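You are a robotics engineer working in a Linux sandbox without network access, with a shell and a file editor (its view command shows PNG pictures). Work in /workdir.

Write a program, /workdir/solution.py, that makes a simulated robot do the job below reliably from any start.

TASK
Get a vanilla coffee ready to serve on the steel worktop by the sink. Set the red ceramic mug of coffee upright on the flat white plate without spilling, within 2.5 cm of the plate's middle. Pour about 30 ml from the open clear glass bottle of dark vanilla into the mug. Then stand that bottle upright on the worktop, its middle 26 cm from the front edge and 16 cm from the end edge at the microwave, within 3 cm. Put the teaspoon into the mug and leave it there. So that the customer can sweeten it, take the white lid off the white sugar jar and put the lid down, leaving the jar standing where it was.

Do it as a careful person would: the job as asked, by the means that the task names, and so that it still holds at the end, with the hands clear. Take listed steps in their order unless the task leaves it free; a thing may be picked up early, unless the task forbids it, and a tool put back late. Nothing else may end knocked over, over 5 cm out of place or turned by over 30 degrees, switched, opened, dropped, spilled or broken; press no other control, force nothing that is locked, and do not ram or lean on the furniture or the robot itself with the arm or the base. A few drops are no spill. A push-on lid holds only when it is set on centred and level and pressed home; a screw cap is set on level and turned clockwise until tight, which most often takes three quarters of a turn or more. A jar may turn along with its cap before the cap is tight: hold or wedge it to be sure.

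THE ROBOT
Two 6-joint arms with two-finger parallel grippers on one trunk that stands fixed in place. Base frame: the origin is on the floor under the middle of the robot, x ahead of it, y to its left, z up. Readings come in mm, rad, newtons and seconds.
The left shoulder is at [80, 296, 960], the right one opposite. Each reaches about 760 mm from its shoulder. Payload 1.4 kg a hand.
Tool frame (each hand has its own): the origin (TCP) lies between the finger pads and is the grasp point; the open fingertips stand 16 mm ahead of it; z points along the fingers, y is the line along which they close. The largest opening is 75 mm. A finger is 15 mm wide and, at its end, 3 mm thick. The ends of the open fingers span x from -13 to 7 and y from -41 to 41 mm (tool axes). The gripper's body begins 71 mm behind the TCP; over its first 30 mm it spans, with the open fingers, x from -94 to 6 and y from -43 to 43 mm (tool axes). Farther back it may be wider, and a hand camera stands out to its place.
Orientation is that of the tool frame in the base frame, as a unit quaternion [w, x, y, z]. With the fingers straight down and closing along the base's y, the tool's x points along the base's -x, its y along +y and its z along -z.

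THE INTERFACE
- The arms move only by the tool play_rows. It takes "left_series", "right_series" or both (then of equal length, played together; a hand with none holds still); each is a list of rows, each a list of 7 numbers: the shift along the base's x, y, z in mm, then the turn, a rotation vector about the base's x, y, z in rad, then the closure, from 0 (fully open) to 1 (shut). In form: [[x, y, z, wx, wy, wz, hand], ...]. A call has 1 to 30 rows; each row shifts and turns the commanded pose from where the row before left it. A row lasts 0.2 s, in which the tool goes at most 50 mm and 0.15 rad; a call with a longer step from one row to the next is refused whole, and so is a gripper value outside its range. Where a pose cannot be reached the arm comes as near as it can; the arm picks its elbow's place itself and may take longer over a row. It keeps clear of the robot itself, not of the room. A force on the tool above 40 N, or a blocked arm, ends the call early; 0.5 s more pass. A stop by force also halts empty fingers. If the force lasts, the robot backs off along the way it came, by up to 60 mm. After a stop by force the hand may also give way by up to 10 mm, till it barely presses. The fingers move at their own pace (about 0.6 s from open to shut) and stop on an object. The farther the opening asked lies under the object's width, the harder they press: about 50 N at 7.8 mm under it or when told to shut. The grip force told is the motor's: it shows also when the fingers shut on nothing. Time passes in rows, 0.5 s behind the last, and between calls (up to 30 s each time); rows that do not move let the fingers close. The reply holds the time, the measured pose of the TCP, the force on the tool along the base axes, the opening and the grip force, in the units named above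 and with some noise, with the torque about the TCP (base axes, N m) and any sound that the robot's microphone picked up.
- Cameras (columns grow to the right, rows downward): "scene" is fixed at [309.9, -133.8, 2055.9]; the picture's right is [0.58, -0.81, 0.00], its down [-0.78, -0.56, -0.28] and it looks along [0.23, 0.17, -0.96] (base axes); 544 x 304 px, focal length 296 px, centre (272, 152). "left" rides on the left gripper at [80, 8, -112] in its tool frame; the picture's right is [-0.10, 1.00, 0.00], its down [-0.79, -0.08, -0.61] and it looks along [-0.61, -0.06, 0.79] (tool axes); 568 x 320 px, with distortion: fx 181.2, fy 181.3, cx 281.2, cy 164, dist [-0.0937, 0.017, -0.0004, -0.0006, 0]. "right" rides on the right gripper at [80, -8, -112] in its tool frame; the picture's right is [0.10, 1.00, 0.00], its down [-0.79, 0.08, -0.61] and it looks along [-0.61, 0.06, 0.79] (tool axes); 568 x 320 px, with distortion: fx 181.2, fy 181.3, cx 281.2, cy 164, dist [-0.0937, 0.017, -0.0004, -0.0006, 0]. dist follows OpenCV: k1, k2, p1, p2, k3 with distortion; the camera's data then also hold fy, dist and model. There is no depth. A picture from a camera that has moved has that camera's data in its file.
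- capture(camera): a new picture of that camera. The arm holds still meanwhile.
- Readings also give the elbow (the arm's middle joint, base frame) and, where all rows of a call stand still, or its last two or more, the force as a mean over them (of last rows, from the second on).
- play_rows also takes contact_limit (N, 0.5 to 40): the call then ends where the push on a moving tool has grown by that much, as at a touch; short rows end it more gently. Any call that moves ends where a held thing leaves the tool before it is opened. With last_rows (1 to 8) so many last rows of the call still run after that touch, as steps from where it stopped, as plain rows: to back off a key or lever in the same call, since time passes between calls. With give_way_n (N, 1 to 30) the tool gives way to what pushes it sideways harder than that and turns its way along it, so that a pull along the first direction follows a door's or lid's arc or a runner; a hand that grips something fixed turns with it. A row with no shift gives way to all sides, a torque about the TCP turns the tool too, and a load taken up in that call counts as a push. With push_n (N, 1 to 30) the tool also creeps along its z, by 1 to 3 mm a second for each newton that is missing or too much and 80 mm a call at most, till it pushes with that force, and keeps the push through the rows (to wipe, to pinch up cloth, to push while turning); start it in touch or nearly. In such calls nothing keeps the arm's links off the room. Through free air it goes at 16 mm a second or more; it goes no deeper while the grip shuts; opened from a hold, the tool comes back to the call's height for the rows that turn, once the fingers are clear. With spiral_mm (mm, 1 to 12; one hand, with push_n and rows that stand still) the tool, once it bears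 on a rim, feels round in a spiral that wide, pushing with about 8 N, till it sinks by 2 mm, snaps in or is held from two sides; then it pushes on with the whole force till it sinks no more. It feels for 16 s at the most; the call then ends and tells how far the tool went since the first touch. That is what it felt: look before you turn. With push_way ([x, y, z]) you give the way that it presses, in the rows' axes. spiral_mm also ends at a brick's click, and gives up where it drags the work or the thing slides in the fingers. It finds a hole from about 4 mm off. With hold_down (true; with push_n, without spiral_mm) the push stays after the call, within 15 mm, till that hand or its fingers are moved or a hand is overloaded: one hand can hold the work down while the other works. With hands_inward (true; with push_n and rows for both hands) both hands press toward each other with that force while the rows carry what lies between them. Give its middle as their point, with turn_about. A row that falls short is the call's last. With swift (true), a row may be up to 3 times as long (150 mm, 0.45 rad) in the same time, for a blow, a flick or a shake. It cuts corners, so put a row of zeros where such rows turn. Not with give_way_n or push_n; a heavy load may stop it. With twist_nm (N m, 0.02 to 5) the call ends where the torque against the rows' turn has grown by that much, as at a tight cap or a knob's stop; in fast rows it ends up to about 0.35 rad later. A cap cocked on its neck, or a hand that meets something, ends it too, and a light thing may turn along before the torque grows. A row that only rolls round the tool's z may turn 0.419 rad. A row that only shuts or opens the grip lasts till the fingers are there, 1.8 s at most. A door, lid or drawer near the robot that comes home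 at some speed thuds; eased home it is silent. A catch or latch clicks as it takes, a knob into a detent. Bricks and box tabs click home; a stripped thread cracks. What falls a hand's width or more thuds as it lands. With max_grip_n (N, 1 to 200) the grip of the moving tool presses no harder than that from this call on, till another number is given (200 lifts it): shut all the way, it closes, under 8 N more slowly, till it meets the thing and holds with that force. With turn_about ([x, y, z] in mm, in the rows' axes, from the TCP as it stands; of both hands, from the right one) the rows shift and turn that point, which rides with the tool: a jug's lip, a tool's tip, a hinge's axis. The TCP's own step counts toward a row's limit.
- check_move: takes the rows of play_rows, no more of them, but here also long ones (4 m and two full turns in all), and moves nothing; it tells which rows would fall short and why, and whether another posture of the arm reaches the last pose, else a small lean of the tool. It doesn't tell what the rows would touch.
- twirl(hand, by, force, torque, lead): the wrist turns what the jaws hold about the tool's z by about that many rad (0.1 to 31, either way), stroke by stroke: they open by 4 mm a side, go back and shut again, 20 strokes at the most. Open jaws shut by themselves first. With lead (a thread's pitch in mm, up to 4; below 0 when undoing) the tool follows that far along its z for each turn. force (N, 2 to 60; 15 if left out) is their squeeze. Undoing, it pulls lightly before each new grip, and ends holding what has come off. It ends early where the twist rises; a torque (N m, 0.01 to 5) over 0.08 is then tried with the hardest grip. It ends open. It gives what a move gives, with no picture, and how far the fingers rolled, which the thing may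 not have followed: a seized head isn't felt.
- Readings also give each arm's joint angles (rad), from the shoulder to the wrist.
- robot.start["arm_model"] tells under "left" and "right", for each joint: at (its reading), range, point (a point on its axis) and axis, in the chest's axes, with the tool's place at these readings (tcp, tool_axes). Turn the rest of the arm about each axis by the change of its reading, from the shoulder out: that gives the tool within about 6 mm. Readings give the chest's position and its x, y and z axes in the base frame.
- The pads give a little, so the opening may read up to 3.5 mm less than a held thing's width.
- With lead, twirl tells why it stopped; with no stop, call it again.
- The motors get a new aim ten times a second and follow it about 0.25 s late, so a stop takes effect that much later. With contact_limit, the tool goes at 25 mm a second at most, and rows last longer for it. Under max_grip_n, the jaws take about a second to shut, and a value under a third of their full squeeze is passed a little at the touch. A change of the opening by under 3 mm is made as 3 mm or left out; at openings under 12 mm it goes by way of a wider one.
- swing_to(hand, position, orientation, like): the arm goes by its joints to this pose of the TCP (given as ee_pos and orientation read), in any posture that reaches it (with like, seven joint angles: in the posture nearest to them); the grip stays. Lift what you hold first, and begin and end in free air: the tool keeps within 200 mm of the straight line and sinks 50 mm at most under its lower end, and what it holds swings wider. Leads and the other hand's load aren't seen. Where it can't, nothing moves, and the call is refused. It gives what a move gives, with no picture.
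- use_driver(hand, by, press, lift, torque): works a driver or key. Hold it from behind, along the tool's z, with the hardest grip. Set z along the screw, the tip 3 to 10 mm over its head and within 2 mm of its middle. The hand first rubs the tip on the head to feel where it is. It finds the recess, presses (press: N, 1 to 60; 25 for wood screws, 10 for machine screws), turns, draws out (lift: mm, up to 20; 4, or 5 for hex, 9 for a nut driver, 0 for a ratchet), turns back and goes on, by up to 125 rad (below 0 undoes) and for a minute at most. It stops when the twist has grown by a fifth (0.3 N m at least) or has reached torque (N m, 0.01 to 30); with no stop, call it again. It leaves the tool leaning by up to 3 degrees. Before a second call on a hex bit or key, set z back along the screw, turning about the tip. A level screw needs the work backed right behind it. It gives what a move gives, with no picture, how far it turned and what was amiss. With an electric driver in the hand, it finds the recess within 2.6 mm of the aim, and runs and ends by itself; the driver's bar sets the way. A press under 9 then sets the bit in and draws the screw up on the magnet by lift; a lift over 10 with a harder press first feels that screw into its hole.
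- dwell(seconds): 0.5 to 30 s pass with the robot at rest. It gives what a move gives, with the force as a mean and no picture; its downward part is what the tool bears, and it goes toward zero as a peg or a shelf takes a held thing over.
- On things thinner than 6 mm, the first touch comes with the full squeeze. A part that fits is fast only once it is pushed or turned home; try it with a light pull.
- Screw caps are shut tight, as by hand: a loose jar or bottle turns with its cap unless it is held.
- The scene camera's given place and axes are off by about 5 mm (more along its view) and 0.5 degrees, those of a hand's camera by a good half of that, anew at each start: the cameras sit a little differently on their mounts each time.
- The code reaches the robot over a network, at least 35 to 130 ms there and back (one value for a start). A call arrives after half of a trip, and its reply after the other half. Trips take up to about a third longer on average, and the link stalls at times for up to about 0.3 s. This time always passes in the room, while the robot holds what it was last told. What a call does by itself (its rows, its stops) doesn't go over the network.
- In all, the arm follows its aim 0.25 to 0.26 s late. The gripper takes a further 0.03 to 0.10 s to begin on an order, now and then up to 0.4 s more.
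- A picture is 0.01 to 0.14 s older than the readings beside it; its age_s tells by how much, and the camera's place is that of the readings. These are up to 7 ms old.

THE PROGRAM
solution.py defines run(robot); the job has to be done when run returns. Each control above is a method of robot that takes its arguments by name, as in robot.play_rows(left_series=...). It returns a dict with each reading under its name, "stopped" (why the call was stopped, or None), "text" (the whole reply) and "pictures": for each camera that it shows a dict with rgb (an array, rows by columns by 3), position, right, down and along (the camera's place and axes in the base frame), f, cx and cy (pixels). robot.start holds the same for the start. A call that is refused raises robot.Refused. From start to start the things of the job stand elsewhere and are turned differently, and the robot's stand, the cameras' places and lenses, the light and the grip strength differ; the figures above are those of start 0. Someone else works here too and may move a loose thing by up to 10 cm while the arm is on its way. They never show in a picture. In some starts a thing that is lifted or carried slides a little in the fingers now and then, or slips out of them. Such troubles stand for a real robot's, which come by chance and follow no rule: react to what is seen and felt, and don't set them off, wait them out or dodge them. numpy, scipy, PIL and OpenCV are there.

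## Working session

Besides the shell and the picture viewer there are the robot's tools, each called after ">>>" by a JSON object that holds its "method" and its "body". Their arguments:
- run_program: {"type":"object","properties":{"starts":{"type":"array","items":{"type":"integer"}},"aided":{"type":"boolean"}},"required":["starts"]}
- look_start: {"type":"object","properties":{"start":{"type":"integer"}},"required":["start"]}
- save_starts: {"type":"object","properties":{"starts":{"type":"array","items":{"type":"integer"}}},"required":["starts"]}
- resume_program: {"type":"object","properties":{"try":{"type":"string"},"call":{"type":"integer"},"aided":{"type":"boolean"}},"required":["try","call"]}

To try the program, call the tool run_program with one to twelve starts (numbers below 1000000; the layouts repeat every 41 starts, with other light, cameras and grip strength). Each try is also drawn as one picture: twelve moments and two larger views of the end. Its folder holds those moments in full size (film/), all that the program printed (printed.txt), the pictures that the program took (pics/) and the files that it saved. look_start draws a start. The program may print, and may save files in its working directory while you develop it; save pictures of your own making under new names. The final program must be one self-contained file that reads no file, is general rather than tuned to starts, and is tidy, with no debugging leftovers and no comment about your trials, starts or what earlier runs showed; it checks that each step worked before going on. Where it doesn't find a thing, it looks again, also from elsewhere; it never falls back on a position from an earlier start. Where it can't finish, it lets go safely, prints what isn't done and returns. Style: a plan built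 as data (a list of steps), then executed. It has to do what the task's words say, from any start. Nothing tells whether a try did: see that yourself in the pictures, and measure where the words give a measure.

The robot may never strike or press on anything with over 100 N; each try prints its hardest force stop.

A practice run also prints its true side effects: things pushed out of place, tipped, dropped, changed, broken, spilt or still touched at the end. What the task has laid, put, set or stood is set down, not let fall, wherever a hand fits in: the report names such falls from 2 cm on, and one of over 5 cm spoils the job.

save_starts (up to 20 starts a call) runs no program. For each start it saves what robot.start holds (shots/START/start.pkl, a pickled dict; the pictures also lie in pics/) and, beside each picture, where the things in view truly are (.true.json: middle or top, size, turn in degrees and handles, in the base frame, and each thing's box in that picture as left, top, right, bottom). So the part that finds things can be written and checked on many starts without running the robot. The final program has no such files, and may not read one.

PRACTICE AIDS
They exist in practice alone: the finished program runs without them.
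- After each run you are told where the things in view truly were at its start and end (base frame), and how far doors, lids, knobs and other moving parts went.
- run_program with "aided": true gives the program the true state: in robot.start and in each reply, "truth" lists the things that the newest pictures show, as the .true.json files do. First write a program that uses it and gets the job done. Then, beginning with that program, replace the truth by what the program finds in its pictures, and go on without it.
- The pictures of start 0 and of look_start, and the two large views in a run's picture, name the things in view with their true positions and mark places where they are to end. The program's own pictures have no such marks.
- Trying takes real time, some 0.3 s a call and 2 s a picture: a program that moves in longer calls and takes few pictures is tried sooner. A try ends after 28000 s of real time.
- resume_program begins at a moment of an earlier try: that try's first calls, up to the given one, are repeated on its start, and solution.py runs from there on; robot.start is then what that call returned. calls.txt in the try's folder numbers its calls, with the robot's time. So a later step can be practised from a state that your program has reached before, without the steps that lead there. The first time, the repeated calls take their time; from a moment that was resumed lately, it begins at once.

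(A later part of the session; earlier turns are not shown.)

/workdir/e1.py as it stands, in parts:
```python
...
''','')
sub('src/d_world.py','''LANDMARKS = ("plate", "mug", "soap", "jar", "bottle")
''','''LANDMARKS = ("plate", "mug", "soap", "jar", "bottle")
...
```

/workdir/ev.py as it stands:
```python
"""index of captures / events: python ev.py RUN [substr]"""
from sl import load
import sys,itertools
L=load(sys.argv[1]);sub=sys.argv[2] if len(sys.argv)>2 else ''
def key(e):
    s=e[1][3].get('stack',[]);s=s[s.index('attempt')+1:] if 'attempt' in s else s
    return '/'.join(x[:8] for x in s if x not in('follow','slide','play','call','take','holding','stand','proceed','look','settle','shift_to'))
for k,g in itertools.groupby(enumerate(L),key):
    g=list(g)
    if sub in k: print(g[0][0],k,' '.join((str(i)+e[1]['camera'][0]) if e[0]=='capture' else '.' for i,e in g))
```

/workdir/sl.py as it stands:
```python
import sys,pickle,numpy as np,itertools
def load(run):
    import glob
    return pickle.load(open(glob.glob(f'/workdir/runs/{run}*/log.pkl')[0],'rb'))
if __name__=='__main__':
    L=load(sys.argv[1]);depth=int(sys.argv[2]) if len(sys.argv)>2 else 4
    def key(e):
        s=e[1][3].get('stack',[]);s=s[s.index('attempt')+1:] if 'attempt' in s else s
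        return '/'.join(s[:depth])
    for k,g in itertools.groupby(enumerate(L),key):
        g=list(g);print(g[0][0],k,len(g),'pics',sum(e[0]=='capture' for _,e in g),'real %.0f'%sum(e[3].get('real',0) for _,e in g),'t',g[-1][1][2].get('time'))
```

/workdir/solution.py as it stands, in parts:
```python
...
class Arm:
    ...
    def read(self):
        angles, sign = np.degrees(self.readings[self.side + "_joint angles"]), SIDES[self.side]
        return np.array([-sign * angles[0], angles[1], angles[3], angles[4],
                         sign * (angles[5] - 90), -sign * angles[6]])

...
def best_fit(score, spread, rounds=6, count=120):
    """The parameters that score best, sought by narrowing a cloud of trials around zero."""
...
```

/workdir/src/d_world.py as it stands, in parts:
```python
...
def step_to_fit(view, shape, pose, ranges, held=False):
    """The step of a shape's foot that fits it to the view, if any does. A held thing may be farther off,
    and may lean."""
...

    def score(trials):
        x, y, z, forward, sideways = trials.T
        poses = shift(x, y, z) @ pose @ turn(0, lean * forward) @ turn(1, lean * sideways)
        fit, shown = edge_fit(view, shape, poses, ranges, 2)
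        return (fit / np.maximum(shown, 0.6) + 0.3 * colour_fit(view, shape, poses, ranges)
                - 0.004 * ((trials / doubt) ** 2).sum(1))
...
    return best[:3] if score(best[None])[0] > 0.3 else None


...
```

```bash
cd /workdir && cat src/e_plan.py
```

```text
# ---------------------------------------------------------------- keeping clear

COMFORT, TIGHT = 25.0, 6.0      # clearance that is ample, and the least that is accepted
NO_WAY = -1000.0                # the merit of what cannot be done
HOME = (25, -35, 90, 82, -20, 12)       # the left arm's joints when it is out of the way


def mirrored(side, joints):
    """The left arm's joints, for either arm."""
    sign = SIDES[side]
    return np.array(joints, float) * (sign, 1, 1, 1, sign, sign)


def fittings(corner):
    """Boxes around the room's fittings as (low corner, high corner); the first is the worktop."""
    front, end = corner
    far = 3000
    return np.array([((front - 5, -far, 0), (far, far, TOP)),
                     ((front + 80, -far, 0), (far, end - 775, TOP + 6)),            # sink's rim
                     ((front + 300, end - 1120, 0), (far, end - 980, TOP + 380)),   # tap
                     ((front, -far, 0), (far, end - 1350, TOP + 300)),              # beyond the sink
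                     ((front - 40, end + 15, 0), (far, far, TOP + 15)),             # trolley
                     ((front + 135, end + 90, 0), (far, far, TOP + 230)),           # microwave
                     ((front + 590, -far, 0), (far, far, far)),                     # wall
                     ((-far, -far, 0), (140, far, 905)),                            # robot's stand
                     ((-far, -40, 0), (0, 40, far))], np.float32)                   # its mast


def box_gap(points, box):
    outside = [np.maximum(low - values, values - high) for values, low, high in zip(points, *box)]
    return np.sqrt(sum(np.maximum(gap, 0) ** 2 for gap in outside)) + np.minimum(np.max(outside, 0), 0)


def post_gap(points, post):
    x, y, top, radius = post
    beside, above = np.sqrt((points[0] - x) ** 2 + (points[1] - y) ** 2) - radius, points[2] - top
    return np.where((beside > 0) & (above > 0), np.sqrt(beside ** 2 + above ** 2), np.maximum(beside, above))


def ball_gaps(balls, others):
    """For each set of balls, its least distance from the other balls."""
    gaps = cdist(balls[..., :3].reshape(-1, 3), others[:, :3]) - others[:, 3]
    return (gaps.min(1).reshape(balls.shape[:-1]) - balls[..., 3]).min(-1)


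def sight_gaps(eyes, targets, balls):
    """For each eye, by how much the balls miss its lines of sight to the targets."""
    lines = targets - eyes[:, None]
    lengths = norm(lines, axis=-1, keepdims=True)
    toward = balls[..., :3] - eyes[:, None]
    along = (lines / lengths) @ toward.swapaxes(-1, -2)
    nearest = np.clip(along, 0, lengths)
    squares = (toward ** 2).sum(-1)[:, None] - 2 * nearest * along + nearest ** 2
    return (np.sqrt(np.maximum(squares, 0)) - balls[..., None, :, 3]).min((1, 2), initial=1e3)


def posts_of(world, skip):
    """Upright cylinders around all things but the named one."""
    posts = [placed(thing.pose, thing.shape.posts()) for thing in world.things.values() if thing.name != skip]
    if "mug" in world.things:
        posts.append(placed(world.things["mug"].pose, HANDLE_POSTS))
    return np.vstack(posts).astype(np.float32)


class Space:
    """The room that one arm has with this opening and load.

    In planning a thing's handling, skip names it: it does not count, and an idle arm is at home.
    """

    def __init__(self, world, arm, opening, load=NO_BALLS, skip=None):
        self.world, self.arm, self.opening, self.load = world, arm, opening, load
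        self.boxes, self.posts = fittings(world.corner), posts_of(world, skip)
        other = arm.other
        idle = skip and other.held in (None, skip)
        self.others = arm_balls(other.side, mirrored(other.side, HOME), WIDEST) if idle else other.balls()

    def gaps(self, joints, touching=True):
        """The clearance at each set of joints; fingers and load may be touching the worktop."""
        balls = arm_balls(self.arm.side, joints, self.opening, self.load)
        *points, radii = np.moveaxis(balls, -1, 0).astype(np.float32)
        over = 2 * (box_gap(points, self.boxes[0]) - radii)
        if touching:
            over = over[:, len(finger_balls(0)):balls.shape[1] - len(self.load)]
        gaps = np.full_like(radii, 1e3)
        for box in self.boxes[1:]:
            gaps = np.minimum(gaps, box_gap(points, box))
        for post in self.posts:
            gaps = np.minimum(gaps, post_gap(points, post))
        return np.min([(gaps - radii).min(1), over.min(1), ball_gaps(balls, self.others)], axis=0)

    def comfort(self, poses):
        """For tool poses, the lesser of clearance and room in the joints."""
        joints, room = solve_joints(self.arm.side, poses, self.arm.offsets)
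        comfort = np.where(room > 0.3, np.minimum(TIGHT + 2 * room, COMFORT), NO_WAY)
        within = np.flatnonzero(comfort > 0)
        for start in range(0, len(within), 400):
            part = within[start:start + 400]
            comfort[part] = np.minimum(comfort[part], self.gaps(joints[part]))
        return comfort

    def merit(self, ways, least=TIGHT):
        """How good each row of tool poses is: its least comfort, less a toll for a bent wrist."""
        joints, room = solve_joints(self.arm.side, ways, self.arm.offsets)
        comfort = np.where((room > 0.3).all(-1), COMFORT, NO_WAY)
        for index in range(ways.shape[-3]):
            alive = comfort >= least
            comfort[alive] = np.minimum(comfort[alive], self.comfort(ways[alive][:, index]))
        toll = np.abs(joints[..., 4:]).mean(-2) @ (0.04, 0.01)
        return np.where(comfort >= least, comfort - toll, NO_WAY)


def route(start, goal, nodes, scale, clearance, wanted, dislike):
    """The best way from start to goal through some of the nodes, as closely spaced states."""
    least = np.clip(clearance(np.array([start, goal])).min(), -20, TIGHT) - 2

    def leg(first, second):
        return np.linspace(first, second, int(norm((second - first) * scale) / 12) + 3)[1:]

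    def toll(gaps):
        return 1 + 8 * np.maximum(1 - gaps / wanted, 0) ** 2

    def cheapest(nodes, neighbours):
        """The nodes of the cheapest way from the first to the last; legs are tested as they come up."""
        lengths = cdist(nodes * scale, nodes * scale)
        near = lengths <= np.sort(lengths, axis=0)[min(neighbours, len(nodes) - 1)]
        plain = (near | near.T) * (lengths * (1 + np.add.outer(dislike(nodes), dislike(nodes)) / 2) + 20)
        tolls, tested = toll(np.maximum(clearance(nodes), 0)) / 2, set()
        costs = plain * np.add.outer(tolls, tolls)
        for _ in range(400):
            before, way = dijkstra(csr_array(costs), indices=0, return_predecessors=True)[1], [len(nodes) - 1]
            while way[0] > 0:
                way.insert(0, before[way[0]])
            if way[0] < 0:
                break
            untested = set(zip(way, way[1:])) - tested
            if not untested:
                return nodes[way]
            tested |= untested
            for pair in untested:
                gaps = clearance(leg(*nodes[list(pair)])[:-1])
                costs[pair] = plain[pair] * toll(gaps).mean() * (gaps.min() > least)
        raise Trouble("no free way was found")

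    if clearance(leg(start, goal)).min() > wanted:
        return leg(start, goal)
    way = cheapest(np.vstack([start, nodes[clearance(nodes) > TIGHT + 4][:600], goal]), 20)
    way = cheapest(way, len(way))
    return np.vstack([leg(*pair) for pair in zip(way, way[1:])])


def scattered(start, goal, spread, count):
    """Random states around the way from start to goal."""
    random = np.random.default_rng(0)
    return (start + np.clip(random.uniform(-0.3, 1.3, (count, 1)), 0, 1) * (goal - start)
            + random.normal(size=(count, len(spread))) * spread * random.uniform(0.1, 1.3, (count, 1)))


def ways_out(tool):
    """Steps upward and backward from a tool's pose, which help a route out of a tight place."""
    back, up = combos((0, 30, 70, 120), (0, 25, 60, 110, 170))
    radial = bearing(*origin(tool)[:2])
    return np.vstack([columns(-back * cos(angle), -back * sin(angle), up)[1:]
                      for angle in (bearing(*tool[:2, 2]), radial)])


def free_route(space, goal):
    """Joints along a way for an arm that is free to turn its hand."""
    arm = space.arm
    exits = [solve_joints(arm.side, shift(*ways_out(tool).T) @ tool)[0]
             for tool in (arm.pose, tool_pose(arm.side, goal))]
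    nodes = np.clip(np.vstack(exits + [scattered(arm.joints, goal, (15, 22, 22, 25, 20, 20), 900)]),
                    LOWEST + arm.offsets + (2, 2, 8, 2, 2, 2), HIGHEST + arm.offsets - (2, 2, 15, 2, 2, 2))
    return route(arm.joints, goal, nodes, np.array([8, 7, 7, 4, 3, 2]),
                 partial(space.gaps, touching=False), 50, lambda joints: np.zeros(len(joints)))


def level_route(space, goal):
    """Tool poses along a low way on which the held thing stays upright, to a pose of the tool."""
    arm, radius = space.arm, SHAPES[space.arm.held].radius
    grasp = turn(2, -heading(arm.grasp.tool)) @ arm.grasp.tool
    ends = (arm.wanted, goal)
    first, last = (np.append(origin(tool @ inv(grasp)), heading(tool)) for tool in ends)
    floor = min(first[2], last[2])

    def tools(states):
        return shift(*states.T[:3]) @ turn(2, states.T[3]) @ grasp

    def clearance(states):
        """It counts as tight wherever the thing would not land on bare worktop if it slipped."""
        x, y = states.T[:2]
        bare = ball_gaps(columns(x, y, 0, radius)[:, None], space.posts * (1, 1, 0, 1))
        bare = bare * space.world.on_worktop(x, y, radius + 5)
        return np.minimum(space.comfort(tools(states)), np.maximum(bare, TIGHT + 4.5))

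    nodes = np.vstack([state + columns(*ways_out(tool).T, 0) for state, tool in zip((first, last), ends)]
                      + [scattered(first, last, (120, 120, 130, 25), 2000)])
    nodes[:, 2] = np.maximum(nodes[:, 2], floor)
    return tools(route(first, last, nodes, np.array([1, 1, 1, 2]), clearance, 22,
                       lambda states: (states[:, 2] - floor) / 50))


# ---------------------------------------------------------------- ways to hold the things

@dataclass(frozen=True, eq=False)
class Grasp:
    """How a hand takes a thing; the poses are the tool's, in the thing's frame."""
    tool: np.ndarray
    standoff: np.ndarray    # where the last look is taken and the straight approach begins
    lifted: np.ndarray      # where the thing is lifted to, and lowered from
    opening: float
    width: tuple            # the least and the most that the shut fingers may read
    cost: float
    all_round: bool = True  # whether it fits from any side

    def moved(self, pose):
        return replace(self, tool=pose @ self.tool, standoff=pose @ self.standoff, lifted=pose @ self.lifted)

    def way(self):
        return np.concatenate([straight(self.tool, self.standoff, 4), [self.lifted]])


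def side_grasp(pitch, height, ahead, back, up, width, cost, opening=WIDEST, lift=22):
    """Takes a round thing from its side, with its axis so far ahead of the TCP."""
    tool = shift(-ahead, 0, height) @ aimed(0, pitch)
    nod = max(0.55 * (height - 90) - pitch, 0)      # lets the camera see the thing down to its foot
    standoff = shift(-ahead - back - 1.3 * nod, 0, height + up) @ aimed(0, pitch + nod)
    return Grasp(tool, standoff, shift(-15 * (pitch < 15), 0, lift) @ tool, opening, width, cost)


def rim_grasp(pitch, depth, side, cost):
    """Pinches the mug's wall, one finger inside but well above the coffee."""
    chord = depth / np.tan(np.radians(pitch)) + 13 * sin(pitch)
    width = 39 - np.sqrt(35.5 ** 2 - chord ** 2 / 4)
    corner = shift(chord / 2 - 13 * sin(pitch), side * (39 - width / 2), MUG_RIM - depth)
    tool = corner @ aimed(0, pitch) @ shift(-7, 0, -16)
    return Grasp(tool, shift(-45, 0, 55) @ tool, shift(z=28) @ tool, width + 22, (1.5, width + 8), cost)


def handle_grasp(pitch, cost):
    """Pinches the upper bow of the mug's handle; the mug may sag, so it is carried higher."""
    tool = shift(63, 0, 63) @ aimed(180, pitch)
    return Grasp(tool, shift(50, 0, 25) @ tool, shift(z=50) @ tool, 50, (4, 22), cost, False)


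def spoon_grasp(pitch, yaw, along, cost):
    """Takes the spoon's handle with the fingertips on the worktop; at yaw 180 the bowl is behind."""
    tool = shift(-along) @ turn(2, yaw) @ shift(3 - 9 * (pitch > 75)) @ aimed(0, pitch) @ shift(-7, 0, -16)
    return Grasp(tool, shift(z=45) @ tool @ shift(z=-15), shift(z=28) @ tool, 30, (1.5, 15), cost, False)


HOLDING = side_grasp(18, 69, 5, 60, 8, (39, 63), 0)      # by the jar's waist
WAIST = 50.0        # fingers that stand wider than this on the jar are caught on its lid
POURING = [side_grasp(pitch, height, 0, back, up, (42, 54), cost + (up > 50))
           for pitch, height, cost in ((22, 65, 0), (28, 58, 1), (17, 75, 2), (13, 83, 4))
           for back, up in ((65, 12), (35, 105))]
AT_FULL_STRETCH = [side_grasp(pitch, height, ahead, 55, 5, (34, 54), 5 + ahead / 2)
                   for pitch, height in ((10, 89), (3, 105)) for ahead in (0, 8, 15, 21)]
BY_THE_NECK = [side_grasp(pitch, height, ahead, 50 * cos(pitch), 50 * sin(abs(pitch)), (18, 32), cost, 55)
               for pitch, height, ahead, cost in ((60, 153, 0, 3), (45, 150, 0, 3), (30, 148, 0, 4),
                                                  (10, 146, 3, 6), (-6, 143, 4, 8), (-6, 143, 12, 12))]
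GRASPS = {
    "mug": [rim_grasp(pitch, depth, side, cost) for side in (-1, 1)
            for pitch, depth, cost in ((50, 24, 0), (65, 24, 1), (35, 22, 2), (25, 20, 6))] +
           [handle_grasp(24, 18)],
    "bottle": POURING + AT_FULL_STRETCH + BY_THE_NECK,
    "spoon": [spoon_grasp(pitch, yaw, 85, cost) for yaw in (180, 0)
              for pitch, cost in ((90, 0), (80, 0), (70, 1), (55, 2), (42, 4))] +
             [spoon_grasp(70, 180, 100, 5), spoon_grasp(64, 180, 101, 6)],
    "jar": [HOLDING],
    "open jar": [HOLDING],
    "lid": [side_grasp(pitch, 19, 0, 66, 25, (58, 70), cost, lift=42)
            for pitch, cost in ((50, 0), (42, 1), (60, 1))],
}
SPINS = turn(2, np.arange(0, 360, 7.5))
SPUN = np.add.outer(range(len(SPINS)), range(len(SPINS))) % len(SPINS)      # two spins in a row
UNSPUN = np.where(np.arange(len(SPINS)), NO_WAY, COMFORT)       # merits that allow no spin


def load_balls(name, tool):
    """The balls of a held thing in the tool frame, given the tool's pose in the thing's."""
    balls = SHAPES[name].balls()
    return placed(inv(tool), np.vstack([balls, HANDLE_BALLS]) if name == "mug" else balls)


# ---------------------------------------------------------------- choosing how to do it

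Choice = namedtuple("Choice", "merit arm grasp")
Pouring = namedtuple("Pouring", "merit tools lookout")      # tools: the poses for given tilts
TILTS = np.array([0, 30, 55, 75, 90, 108])      # of the bottle, from upright to emptied
RISES = (0, 60, 120)                            # how much higher it may have to begin tipping
RIM_CLEARANCE = 112                             # the spoon's rise from the mug's floor to over its rim


def blend(first, second):
    """The merit of doing two things: mostly that of the worse one."""
    return 0.85 * np.minimum(first, second) + 0.15 * np.maximum(first, second)


def possible(merit):
    return merit > NO_WAY / 10


def reach(world, name, poses, arm, grasp, least=TIGHT):
    """How well a hand can take or leave a thing, at each of its poses and with each spin."""
    ways = poses[..., None, None, :, :] @ SPINS[:, None] @ grasp.way()
    return Space(world, arm, grasp.opening, skip=name).merit(ways, least)


def takings(world, name, least=TIGHT):
    """The hands and grasps that can take a thing, with merits by spin; at need with less clearance."""
    found = []
    for arm, grasp in product(world.arms.values(), GRASPS[name]):
        merits = reach(world, name, world.things[name].pose, arm, grasp, least)
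        merits = merits if grasp.all_round else np.minimum(merits, UNSPUN)
        if possible(merits.max()):
            found.append((merits, arm, grasp))
    return found if found or least < 0 else takings(world, name, least - 4)


def choose(world, name, use):
    """The best hand and grasp to take a thing; use tells their merit for what is to follow."""
    best = Choice(NO_WAY, None, None)
    for merits, arm, grasp in takings(world, name):
        merits = blend(merits, use(arm, grasp)) - grasp.cost
        if merits.max() > best.merit:
            best = Choice(merits.max(), arm, grasp.moved(SPINS[merits.argmax()]))
    return best


def miss_of(name, poses, goal):
    """How far poses leave a thing from a goal; the mug's middle counts with and without its handle."""
    return np.maximum(apart(poses, goal), apart(poses @ shift(19 * (name == "mug")), goal))


def standings(world, name, goal, arm, grasp):
    """The merits of poses at or near a goal, for each spin of the grasp, and those poses."""
    x, y = combos(*[(-14, -7, 0, 7, 14)] * 2)
    poses = goal @ shift(x, y)[:, None] @ SPINS
    excess = miss_of(name, poses, goal) - miss_of(name, poses, goal).min()
    near = excess.min(1) < 7.5
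    merits = reach(world, name, poses[near, 0], arm, grasp)[:, SPUN].swapaxes(0, 1)
    merits = np.where(excess[near] < 7.5, merits - 0.7 * excess[near], NO_WAY)
    return merits.reshape(len(SPINS), -1), poses[near].reshape(-1, 4, 4)


def free_spots(world, name, pose):
    """Poses on the worktop, the nearest first, and by spin a toll for how cramped a thing is there."""
    posts, margin = SHAPES[name].posts(), 8 if name == "spoon" else 20
    x, y = combos(np.arange(world.corner[0] + SHAPES[name].radius + margin + 7, 800, 30),
                  world.corner[1] - np.arange(0, 800, 30))
    spots = shift(x, y, TOP) @ turn(2, bearing(*pose[:2, 0]))
    spots = spots[np.argsort(apart(spots, pose))]
    own = placed(spots[:, None] @ SPINS, np.vstack([posts, HANDLE_POSTS]) if name == "mug" else posts)
    busy = np.vstack([world.kept_free] +
                     [arm.balls() for arm in world.arms.values() if arm.held not in (None, name)])
    taken = np.vstack([posts_of(world, name), busy[busy[:, 2] < TOP + 100]])
    gaps = ball_gaps(own * (1, 1, 0, 1), taken * (1, 1, 0, 1))
    inside, well_inside = (world.on_worktop(own[..., 0], own[..., 1], own[..., 3] + least).all(-1)
                           for least in (margin, 35))
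    tolls = np.where((gaps > 25) & inside, 3 * ~well_inside + np.maximum(45 - gaps, 0) / 10, -NO_WAY)
    some = np.flatnonzero(possible(-tolls).any(1))[:200 if name == "spoon" else 140]
    return spots[some], tolls[some]


def relay(world, name, pose, firsts, use):
    """Where best to set a thing down, after one of the first takings, so as to take it anew for a use."""
    spots, tolls = free_spots(world, name, pose)
    at_spots = cache(partial(reach, world, name, spots))

    def onward(use):
        best = np.full(tolls.shape, NO_WAY)
        for arm, grasp in product(world.arms.values(), GRASPS[name]):
            if possible(worth := np.max(use(arm, grasp))):
                merits = at_spots(arm, grasp)
                merits = merits.max(1, keepdims=True) if grasp.all_round else merits
                best = np.maximum(best, blend(merits, worth) - grasp.cost)
        return best - tolls

    there, direct = np.full(tolls.shape, NO_WAY), onward(use)
    for merits, arm, grasp in firsts:
        there = np.maximum(there, blend(merits, at_spots(arm, grasp)[:, SPUN]).max(2) - grasp.cost)
    merits = blend(there, direct)
    if merits.max() < 5:        # it may go better by way of two places
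        roundabout = onward(lambda *how: blend(at_spots(*how), direct).max())
        merits = np.maximum(merits, blend(there, roundabout) - 6)
    spot, spin = np.unravel_index(np.argmax(merits - apart(spots, pose)[:, None] / 100), merits.shape)
    return merits[spot, spin], spots[spot] @ SPINS[spin]


def pour_tools(mug, grasp, facing, side, rise, tilt):
    """Tool poses that tip the bottle over the mug toward a side of the hand, which keeps facing one way."""
    tipped = (turn(1, tilt) @ turn(2, side - heading(grasp.tool))
              @ shift(z=-SHAPES["bottle"].height) @ grasp.tool)
    back = np.interp(tilt, TILTS, (132, 62, 16, 13, 12, 10))
    up = np.interp(tilt, TILTS, (100, 105, 82, 66, 57, 52)) + rise * np.interp(tilt, (20, 55), (1, 0))
    way = facing - bearing(tipped[..., 0, 2], tipped[..., 1, 2])
    return shift(*origin(mug)) @ turn(2, way) @ shift(-back, 0, MUG_RIM + up) @ tipped


def lookouts(world, arm, tried):
    """Postures in which the arm's camera looks into the mug: merits, joints, eyes and targets."""
    yaw, pitch, roll, across, down, distance = np.random.default_rng(0).uniform(
        (-110, -10, -118, -1.15, -0.55, 140), (110, 90, 118, 1.15, 0.55, 400), (120000, 6)).T
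    cameras = aimed(yaw, pitch, roll) @ arm.mount
    rays = np.einsum("nij,nj->ni", cameras[:, :3, :3], columns(across, down, 1))
    rays /= norm(rays, axis=1, keepdims=True)
    mug = origin(world.things["mug"].pose)
    cameras[:, :3, 3] = mug + (0, 0, MUG_RIM) - distance[:, None] * rays
    steep = np.degrees(np.arctan2(45 - distance * rays[:, 2], 34 + distance * norm(rays[:, :2], axis=1)))
    merits = COMFORT - (distance - 140) / 18 - ((steep - 51) / 4) ** 2
    merits -= 8 * sum(norm(origin(cameras) - eye, axis=1) < 60 for eye in tried)
    joints, room = solve_joints(arm.side, cameras @ inv(arm.mount), arm.offsets)
    good = np.flatnonzero((steep > 41) & (steep < 60) & (room > 3))[:1500]
    good = good[Space(world, arm, WIDEST, skip="bottle").gaps(joints[good], touching=False) > 20]
    far_wall = np.array([(34, 0, 50), (28, 20, 50), (28, -20, 50), (35, 0, 70.0)])
    targets = placed(shift(*mug) @ turn(2, bearing(*rays[good, :2].T)), far_wall)
    hands = arm_balls(arm.side, joints[good], WIDEST)[:, :len(finger_balls(0)) + 12]
    clear = sight_gaps(origin(cameras[good]), targets, hands) > 10
    return merits[good][clear], joints[good][clear], origin(cameras[good])[clear], targets[clear]


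def plan_pour(world, watching, arm, grasp):
    """The best way to pour so that the stream misses the fingers and the other hand can watch."""
    best, watcher, mug = Pouring(NO_WAY, None, None), arm.other, world.things["mug"].pose
    views, postures, eyes, targets = watching[watcher]
    if grasp.tool[2, 3] > 90 or norm(grasp.tool[:2, 3]) > 9 or not len(views):
        return best
    ways = np.array(combos(np.arange(-100, 101, 10), (-76, -68, -58, -45, 45, 58, 68, 76), RISES))
    tools = pour_tools(mug, grasp, *ways[..., None], TILTS)
    space = Space(world, arm, 50, load_balls("bottle", grasp.tool), "bottle")
    merits = space.merit(tools) - ways[2] / 40 - np.maximum(np.abs(ways[1]) - 58, 0) / 3
    merits[merits < merits.reshape(-1, len(RISES)).max(1).repeat(len(RISES))] = NO_WAY
    for index in np.argsort(-merits):
        some = np.flatnonzero(blend(merits[index], views) > best.merit + 1)
        if not possible(merits[index]) or not len(some):
            break
        balls = arm_balls(arm.side, solve_joints(arm.side, tools[index])[0], 50, space.load)
        sight = sight_gaps(eyes[some], targets[some], balls[2:].reshape(-1, 4))
        scores = np.where(sight > 6, views[some] - np.maximum(16 - sight, 0), NO_WAY)
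        first = np.argsort(-scores)[:40]
        gaps = ball_gaps(arm_balls(watcher.side, postures[some[first]], WIDEST), balls.reshape(-1, 4))
        scores = np.where(gaps > 20, scores[first] - np.maximum(35 - gaps, 0) / 2, NO_WAY)
        scores = blend(merits[index], scores)
        if scores.max() > best.merit:
            best = Pouring(scores.max(), partial(pour_tools, mug, grasp, *ways[:, index]),
                           postures[some[first][scores.argmax()]])
    return best


def leaning(way, lean, spin):
    """The spoon's pose in the mug's frame, its tip on the floor and its handle leaning that way."""
    return (turn(2, way) @ shift(z=MUG_FLOOR + 44) @ turn(1, lean) @ turn(2, spin)
            @ shift(z=-44 / cos(lean)) @ turn(1, 90) @ shift(-22, 0, -10))


def dippings(world, arm, grasp):
    """The merits of putting the spoon into the mug in many poses, and those poses."""
    way, lean, spin = combos(np.arange(0, 360, 15), (8, 16, 24), np.arange(0, 360, 20))
    spoons = shift(*origin(world.things["mug"].pose)) @ leaning(way, lean, spin)
    tools = spoons @ grasp.tool
    ways = np.stack([tools, shift(z=RIM_CLEARANCE / 2) @ tools, shift(z=RIM_CLEARANCE) @ tools,
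                     spoons @ grasp.standoff], 1)
    return Space(world, arm, grasp.opening, skip="spoon").merit(ways), spoons


def plan_opening(world, jar):
    """Where one hand is to stand the jar and hold it, how it takes it, and how the other takes its lid."""
    places = np.concatenate([[jar], free_spots(world, "jar", jar)[0]])
    count = len(SPINS)
    best = (NO_WAY,)
    for holder, grasp in product(world.arms.values(), GRASPS["lid"]):
        puller, grasp = holder.other, grasp.moved(shift(z=LID_SEAT))
        holds = reach(world, "jar", places, holder, HOLDING)
        pulls = reach(world, "jar", places, puller, grasp)
        holds[1:] = blend(holds[1:], holds[0].max()) - apart(places[1:], jar)[:, None] / 50 - 10
        for across in count // 2 + np.arange(-2, 3):
            merits = blend(holds, np.roll(pulls, -across, 1)) - grasp.cost - (across - count // 2) ** 2
            place, spin = np.unravel_index(merits.argmax(), merits.shape)
            first = SPINS[holds[0].argmax() if place else spin]
            if merits.max() > best[0]:
                best = (merits.max(), places[place] @ SPINS[spin] @ inv(first),
                        Choice(merits.max(), holder, HOLDING.moved(first)),
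                        Choice(merits.max(), puller, grasp.moved(first @ SPINS[across])))
    if not possible(best[0]):
        raise Trouble("the two hands cannot meet at the jar")
    return best[1:]
```

```bash
cd /workdir && python - <<'E'
p='src/d_world.py'
s=open(p).read()
s=s.replace('''    """The step of a shape's foot that fits it to the view, if any does. A held thing may be farther off,
    and may lean."""
    lean, doubt, labour = (0.7, np.array([14, 14, 8, 8, 8]), (12, 1000)) if held else (0, 5, (6, 120))
''','''    """The step of a shape's foot that fits it to the view, if any does; a held thing may also lean."""
    lean, doubt = (0.7, np.array([14, 14, 8, 8, 8])) if held else (0, 5)
''')
s=s.replace('''    best = best_fit(score, [12, 12, 7, 7, 7] if held else [5] * 5, *labour)
''','''    best = best_fit(score, [12, 12, 7, 7, 7], 12, 1000) if held else best_fit(score, [5] * 5)
''')
open(p,'w').write(s)
E
bash build.sh; awk 'length>110' solution.py; export OMP_NUM_THREADS=1; (python off.py 3 29 8 33 > /tmp/a.txt 2>&1 &) ; python off.py 3 0 5 12; sleep 5; cat /tmp/a.txt
```

```text
        out["pictures"] = {c: {**p, "rgb": cv2.imencode(".png", np.ascontiguousarray(p["rgb"]))[1].tobytes()} for c, p in (reply.get("pictures") or {}).items()}
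            info.update(side=a.side, aim=np.array(f.f_locals["commands"][-1]), before=np.array(a.command), lead=np.array(a.lead), offsets=a.offsets.copy(),
                        arms={s: dict(held=a.held, grasp=a.grasp and a.grasp.tool, joints=a.joints, opening=a.opening) for s, a in w.arms.items()})
 0 mugL35:21 botL22:16 spoR70:23 spoL70:11 jarR18:16 jarL50:16 | 117 908 10s
 5 mugR35:22 botR22:15 botL22:22 spoR70:17 jarR18:7 jarL50:7 | 129 1046 13s
12 mugR35:23 botR22:13 botL30:21 spoR70:16 jarR18:6 jarL50:6 | 127 1017 11s
29 mugR25:17 botL22:24 botR17:10 botL22:25 spoR70:23 spoR90:12 jarR18:15 jarL42:15 | 148 1188 23s
 8 mugL25:18 mugL50:25 mugL24:-5 botL17:9 spoL55:17 spoL90:6 jarL18:-1 jarR42:-1 | 161 1346 8s
```

>>> {"method": "run_program", "body": {"starts": [849,828,853]}}

```text
start 849: the program ran to its end; ended at 431 s after 264 calls; force stops 0; side effects: none; picture: runs/027_start849/film.png
truly, at the start (base frame, mm): mug middle [533.0, -275.0, 957.0], turned 90.0 degrees; side plate middle [698.0, -47.0, 920.0], turned 88.0 degrees; vanilla bottle middle [662.0, 146.0, 987.0], turned -17.0 degrees; left back counter worktop top [662.0, 23.0, 910.0], turned -90.0 degrees; teaspoon middle [490.0, -66.0, 917.0], turned 43.0 degrees; sugar jar middle [491.0, 88.0, 978.0], turned -41.0 degrees; brown vanilla cap middle [500.0, 330.0, 918.0], turned 90.0 degrees; white sugar lid middle [491.0, 88.0, 1044.0], turned -41.0 degrees; microwave timer dial middle [530.0, 547.0, 948.0], turned to 0.0 degrees (shut 0.0, open 300.0); microwave power dial middle [530.0, 547.0, 1045.0], turned to 180.0 degrees (shut 0.0, open 180.0); back counter cupboard door middle [401.0, 78.0, 515.0], turned to 0.0 degrees (shut 0.0, open 94.0)
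truly, at the end (base frame, mm): mug middle [691.0, -36.0, 964.0], turned 69.0 degrees; side plate middle [698.0, -47.0, 920.0], turned 88.0 degrees; vanilla bottle middle [616.0, 248.0, 987.0], turned 59.0 degrees; left back counter worktop top [662.0, 23.0, 910.0], turned -90.0 degrees; teaspoon middle [704.0, -45.0, 987.0], turned -169.0 degrees; sugar jar middle [490.0, 88.0, 978.0], turned -46.0 degrees; white sugar lid middle [444.0, 190.0, 925.0], turned 15.0 degrees; brown vanilla cap middle [500.0, 330.0, 918.0], turned 90.0 degrees; microwave power dial middle [530.0, 547.0, 1045.0], turned to 180.0 degrees (shut 0.0, open 180.0); microwave timer dial middle [530.0, 547.0, 948.0], turned to 0.0 degrees (shut 0.0, open 300.0)
truly, parts that move: microwave timer dial turns from 0 (shut) to 300 (open) degrees: 0 at the start, 0 to 0 on the way, 0 at the end; microwave power dial turns from 0 (shut) to 180 (open) degrees: 180 at the start, 180 to 180 on the way, 180 at the end; back counter cupboard door turns from 0 (shut) to 94 (open) degrees: 0 at the start, 0 to 0 on the way, 0 at the end; washing-up liquid pump slides from 0 (shut) to 14 (open) mm: -0 at the start, -0 to -0 on the way, -0 at the end
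All is done.
calls 265 real 1186 cpu 43

start 828: the program ran to its end; ended at 637 s after 396 calls; force stops 1, the hardest at 40 N; side effects: none; picture: runs/027_start828/film.png
truly, at the start (base frame, mm): mug middle [546.0, -114.0, 957.0], turned 90.0 degrees; side plate middle [705.0, 56.0, 920.0], turned -90.0 degrees; vanilla bottle middle [666.0, 362.0, 987.0], turned -24.0 degrees; left back counter worktop top [762.0, 223.0, 910.0], turned -90.0 degrees; teaspoon middle [487.0, 71.0, 917.0], turned -86.0 degrees; white sugar lid middle [564.0, 294.0, 1044.0], turned 65.0 degrees; brown vanilla cap middle [600.0, 530.0, 918.0], turned 90.0 degrees; back counter cupboard door middle [501.0, 278.0, 515.0], turned to 0.0 degrees (shut 0.0, open 94.0)
truly, at the end (base frame, mm): mug middle [698.0, 61.0, 964.0], turned 65.0 degrees; side plate middle [705.0, 56.0, 920.0], turned -91.0 degrees; vanilla bottle middle [691.0, 436.0, 987.0], turned 41.0 degrees; left back counter worktop top [762.0, 223.0, 910.0], turned -90.0 degrees; teaspoon middle [713.0, 35.0, 989.0], turned 172.0 degrees; sugar jar middle [567.0, 290.0, 978.0], turned 70.0 degrees
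truly, parts that move: back counter cupboard door turns from 0 (shut) to 94 (open) degrees: 0 at the start, 0 to 0 on the way, 0 at the end; washing-up liquid pump slides from 0 (shut) to 14 (open) mm: -0 at the start, -0 to -0 on the way, -0 at the end; microwave power dial turns from 0 (shut) to 180 (open) degrees: 180 at the start, 180 to 180 on the way, 180 at the end; microwave timer dial turns from 0 (shut) to 300 (open) degrees: 0 at the start, 0 to 0 on the way, 0 at the end; tap spout turns from 0 (shut) to 60 (open) degrees: 0 at the start, 0 to 0 on the way, 0 at the end
Trouble (put the teaspoon into the mug): the fingers have missed the spoon
Trouble (put the teaspoon into the mug): the fingers have missed the spoon
Trouble (put the teaspoon into the mug): the left arm was stopped: stopped in row 1 (left hand): the force on the tool passed its limit at 40 N (the readings are from after the stop); the commanded pose is now the measured one
Trouble (put the teaspoon into the mug): no hand can take the spoon
All is done.
calls 397 real 1774 cpu 65

start 853: the program ran to its end; ended at 609 s after 416 calls; force stops 0; side effects: plate was pushed out of place; picture: runs/027_start853/film.png
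truly, at the start (base frame, mm): mug middle [498.0, -357.0, 957.0], turned 90.0 degrees; side plate middle [530.0, -131.0, 920.0], turned 90.0 degrees; vanilla bottle middle [574.0, 34.0, 987.0], turned -179.0 degrees; left back counter worktop top [612.0, -27.0, 910.0], turned -90.0 degrees; teaspoon middle [321.0, -169.0, 917.0], turned -82.0 degrees; sugar jar middle [472.0, 77.0, 978.0], turned -139.0 degrees; brown vanilla cap middle [450.0, 280.0, 918.0], turned 90.0 degrees; microwave power dial middle [480.0, 497.0, 1045.0], turned to 180.0 degrees (shut 0.0, open 180.0); microwave timer dial middle [480.0, 497.0, 948.0], turned to 0.0 degrees (shut 0.0, open 300.0); white sugar lid middle [472.0, 77.0, 1044.0], turned -139.0 degrees
truly, at the end (base frame, mm): mug middle [559.0, 36.0, 964.0], turned 131.0 degrees; side plate middle [563.0, 29.0, 920.0], turned 89.0 degrees; vanilla bottle middle [566.0, 187.0, 987.0], turned 175.0 degrees; left back counter worktop top [612.0, -27.0, 910.0], turned -90.0 degrees; teaspoon middle [586.0, 31.0, 984.0], turned -146.0 degrees; sugar jar middle [455.0, 104.0, 978.0], turned -131.0 degrees; white sugar lid middle [399.0, 226.0, 925.0], turned -2.0 degrees; microwave power dial middle [480.0, 497.0, 1045.0], turned to 180.0 degrees (shut 0.0, open 180.0); brown vanilla cap middle [450.0, 280.0, 918.0], turned 90.0 degrees; microwave timer dial middle [480.0, 497.0, 948.0], turned to 0.0 degrees (shut 0.0, open 300.0)
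truly, parts that move: microwave power dial turns from 0 (shut) to 180 (open) degrees: 180 at the start, 180 to 180 on the way, 180 at the end; microwave timer dial turns from 0 (shut) to 300 (open) degrees: 0 at the start, 0 to 0 on the way, 0 at the end; washing-up liquid pump slides from 0 (shut) to 14 (open) mm: -0 at the start, -0 to -0 on the way, -0 at the end; tap spout turns from 0 (shut) to 60 (open) degrees: 0 at the start, 0 to 0 on the way, 0 at the end; microwave door turns from 0 (shut) to 100 (open) degrees: 0 at the start, 0 to 0 on the way, 0 at the end
Trouble (set the mug on the plate): something has been moved
Trouble (set the mug on the plate): something has been moved
Trouble (set the mug on the plate): something has been moved
Trouble (set the mug on the plate): something has been moved
Trouble (set the mug on the plate): something has been moved
Trouble (set the mug on the plate): something has been moved
Trouble (pour 30 ml of vanilla into the mug): the bottle has slid in the fingers
Trouble (put the teaspoon into the mug): the right arm was stopped: stopped in row 6 (right hand): the held thing left the tool; the commanded pose is now the measured one
All is done.
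calls 417 real 1777 cpu 80
```

View /workdir/runs/027_start853/film.png

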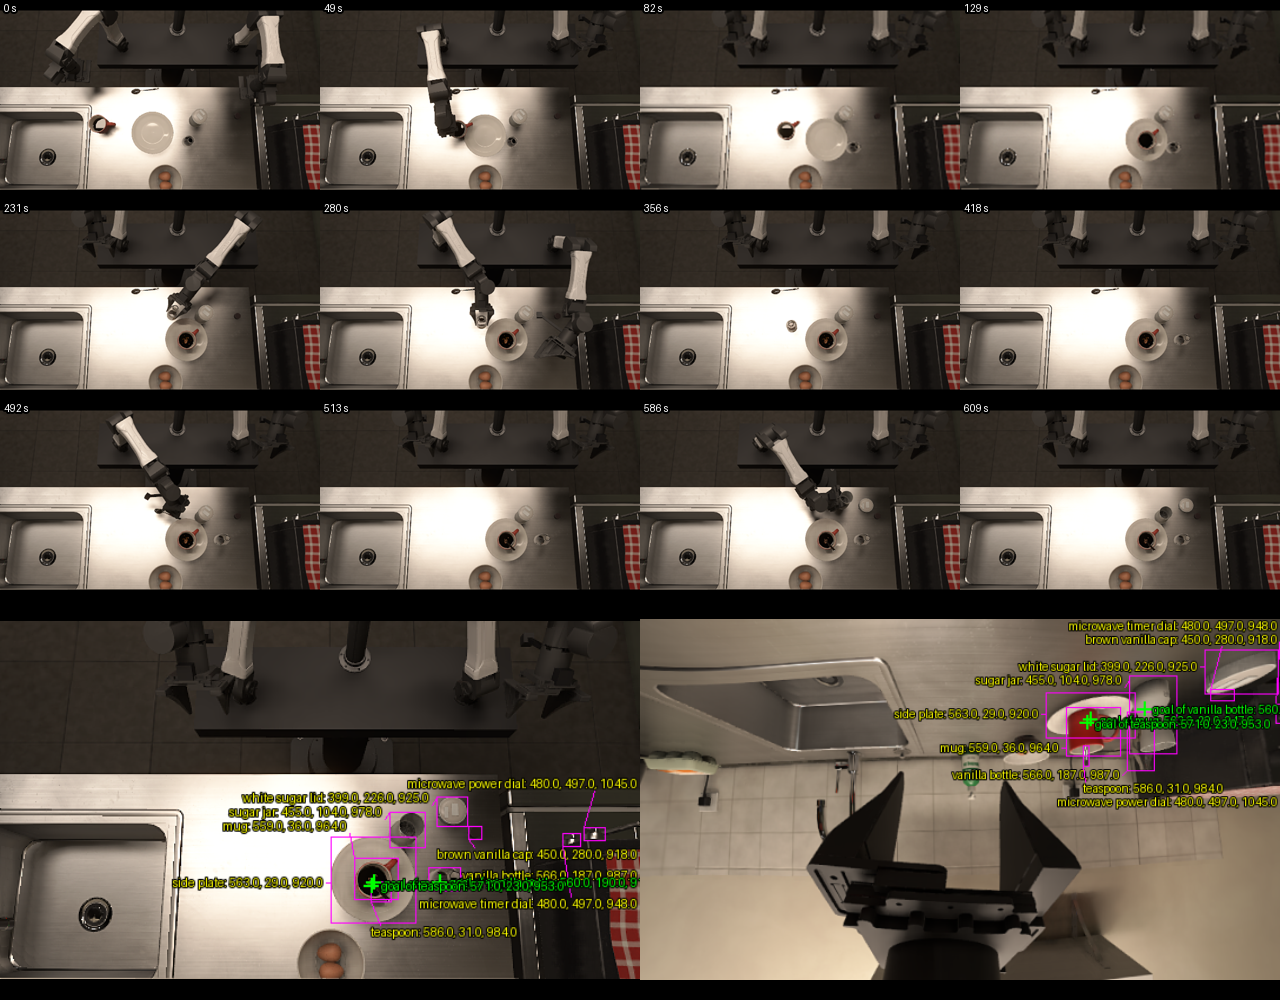

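```bash
cd /workdir && python ev.py 027_start853 | head -150 | cut -c1-150; cat t37.py
```

```text
0  .
1 survey . . 3s 4l 5r . 7l . 9l . . 12r . 14r .
16 set_mug/pick/close_on/travel . 17r . 19r . 21r
22 set_mug/pick/close_on . .
24 set_mug/pick/close_on/grip .
25 set_mug/pick/lift .
26 set_mug/pick/lift/steady .
27 set_mug/set_down/lower/carry . 28s 29l . 31s 32l 33r
34 review 34s 35l 36r
37 set_mug/set_down/lower/carry . 38s 39l 40r
41 review 41s 42l 43r
44 set_mug/set_down/lower/carry . 45s 46l 47r
48 review 48s 49l 50r
51 set_mug/set_down/lower/carry . 52s 53l 54r
55 review 55s 56l 57r
58 set_mug/set_down/lower/carry . 59s 60l 61r
62 review 62s 63l 64r
65 set_mug/set_down/lower/carry . 66s 67l 68r
69 review 69s 70l 71r
72 set_mug/put_asid/set_down/lower/carry .
73 set_mug/put_asid/set_down/lower/carry/steady .
74 set_mug/put_asid/set_down/lower/regauge 74r
75 set_mug/put_asid/set_down/lower/touch_do . .
77 set_mug/put_asid/set_down/let_go/relax .
78 set_mug/put_asid/set_down/let_go/grip .
79 set_mug/put_asid/set_down/let_go .
80 set_mug/put_asid/review/park/travel .
81 set_mug/put_asid/review 81s 82l 83r
84 set_mug/pick/close_on/travel . 85r . 87r . 89r
90 set_mug/pick/close_on . .
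92 set_mug/pick/close_on/grip .
93 set_mug/pick/lift .
94 set_mug/set_down/lower/carry . 95s 96l . 98s 99l . 101s 102l
103 set_mug/set_down/lower/regauge 103r
104 set_mug/set_down/lower/touch_do . . .
107 set_mug/set_down/let_go/relax .
108 set_mug/set_down/let_go/grip .
109 set_mug/set_down/let_go .
110 review/park/travel .
111 review 111s 112l 113r
114 survey 114s 115l 116r . 118l . 120l . . 123r . 125r .
127 pour/pick/close_on/travel . 128l . 130l . 132l
133 pour/pick/close_on . .
135 pour/pick/close_on/grip .
136 pour/pick/held_wal 136l
137 pour/pick/lift .
138 pour/carry . . 140s . 142s . 144s
145 pour/held_wal 145l
146 pour/travel . 147r . 149r . 151r
152 pour/dose 152r . 154r . . 157r . . 160r . . 163r . . 166r . . 169r . 171r
172 pour/dose/check_bo/held_wal 172l
173 pour/dose . . . . 177r
178 pour/dose/check_bo/held_wal 178l
179 review/park/travel .
180 review 180s 181l 182r
183 pour/put_asid/set_down/lower/carry .
184 pour/put_asid/set_down/lower/touch_do . .
186 pour/put_asid/set_down/let_go/relax .
187 pour/put_asid/set_down/let_go/grip .
188 pour/put_asid/set_down/let_go .
189 pour/put_asid/review/park/travel .
190 pour/put_asid/review 190s 191l 192r
193 pour/pick/close_on/travel . 194r . 196r . 198r
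199 pour/pick/close_on . .
201 pour/pick/close_on/grip .
202 pour/pick/held_wal 202r
203 pour/pick/lift .
204 pour/carry . 205s
206 pour/held_wal 206r
207 pour/travel . 208l 209s . 211l 212s . 214l 215s
216 pour/dose 216l . 218l . . 221l . . 224l . . 227l . . 230l . . 233l . . 236l . 238l
239 pour/dose/check_bo/held_wal 239r
240 pour/dose . 241l . . 244l . 246l
247 pour/dose/check_bo/held_wal 247r
248 review/park/travel .
249 review 249s 250l 251r
252 stand_bo/put_asid/set_down/lower/carry .
253 stand_bo/put_asid/set_down/lower/touch_do . .
255 stand_bo/put_asid/set_down/let_go/relax .
256 stand_bo/put_asid/set_down/let_go/grip .
257 stand_bo/put_asid/set_down/let_go .
258 stand_bo/put_asid/review/park/travel .
259 stand_bo/put_asid/review 259s 260l 261r
262 stand_bo/pick/close_on/travel . 263l 264s . 266l 267s . 269l
270 stand_bo/pick/close_on . .
272 stand_bo/pick/close_on/grip .
273 stand_bo/pick/held_wal 273l
274 stand_bo/pick/lift .
275 stand_bo/set_down/lower/carry . .
277 stand_bo/set_down/lower/touch_do . .
279 stand_bo/set_down/let_go/relax .
280 stand_bo/set_down/let_go/grip .
281 stand_bo/set_down/let_go .
282 review/park/travel .
283 review 283s 284l 285r
286 survey 286s 287l 288r . 290l . 292l . . 295r . 297r .
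299 dip_spoo 299s
300 dip_spoo/pick/close_on/travel . 301r . 303r . 305r
306 dip_spoo/pick/close_on .
307 dip_spoo/pick/close_on/touch_do . .
309 dip_spoo/pick/close_on/grip .
310 dip_spoo/pick/lift .
311 review/park/let_go/relax .
312 review/park/let_go/grip .
313 review/park/let_go .
314 review/park/travel .
315 review 315s 316l 317r
318 survey 318s 319l 320r . 322l . 324l . . 327r . 329r .
331 dip_spoo 331s
332 dip_spoo/pick/close_on/travel . 333r . 335r . 337r 338s
339 dip_spoo/pick/close_on .
340 dip_spoo/pick/close_on/touch_do . .
342 dip_spoo/pick/close_on/grip .
343 dip_spoo/pick/close_on/relax .
344 dip_spoo/pick/lift .
345 dip_spoo/travel . 346s . 348s . 350s
351 dip_spoo/touch_do . . .
354 dip_spoo/let_go/relax .
355 dip_spoo/let_go/grip .
356 dip_spoo/let_go .
357 review/park/travel .
358 review 358s 359l 360r
361 open_jar/close_on/travel . 362r . 364r . 366r
367 open_jar/close_on . .
369 open_jar/close_on/grip .
370 open_jar/lower/carry/lift .
371 open_jar/lower/carry/lift/steady .
372 open_jar/lower/carry .
373 open_jar/lower/touch_do . .
375 open_jar/relax .
376 open_jar/close_on/travel . 377l . 379l . 381l
382 open_jar/close_on . .
384 open_jar/close_on/grip .
385 open_jar/pull_lid/bear . .
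387 open_jar/pull_lid .
388 open_jar/relax .
389 review 389s 390l 391r
392 lay_lid/put_asid/set_down/lower/carry . .
394 lay_lid/put_asid/set_down/lower/touch_do . .
396 lay_lid/put_asid/set_down/let_go/relax .
397 lay_lid/put_asid/set_down/let_go/grip .
398 lay_lid/put_asid/set_down/let_go .
399 lay_lid/put_asid/review/park/travel .
400 lay_lid/put_asid/review 400s 401l 402r
403 review 403s 404l 405r
406 return_j/set_down/lower/carry/lift .
407 return_j/set_down/lower/carry .
408 return_j/set_down/lower/touch_do . .
410 return_j/set_down/let_go/relax .
411 return_j/set_down/let_go/grip .
"""what was judged moved: python t37.py RUN..."""
from pv import *
for run in sys.argv[1:]:
    L=rl2(run);prev=None
    for i,(n,kw,o,t) in enumerate(L):
        th=t.get('things')
        if not th: continue
        if prev:
            for k in th:
                if k in prev and apart(th[k][0],prev[k][0])>8: print(run,i,'/'.join(L[i-1][3]['stack'][3:6]),k,origin(prev[k][0]).round(),prev[k][1],'->',origin(th[k][0]).round(),th[k][1])
        prev=th
```

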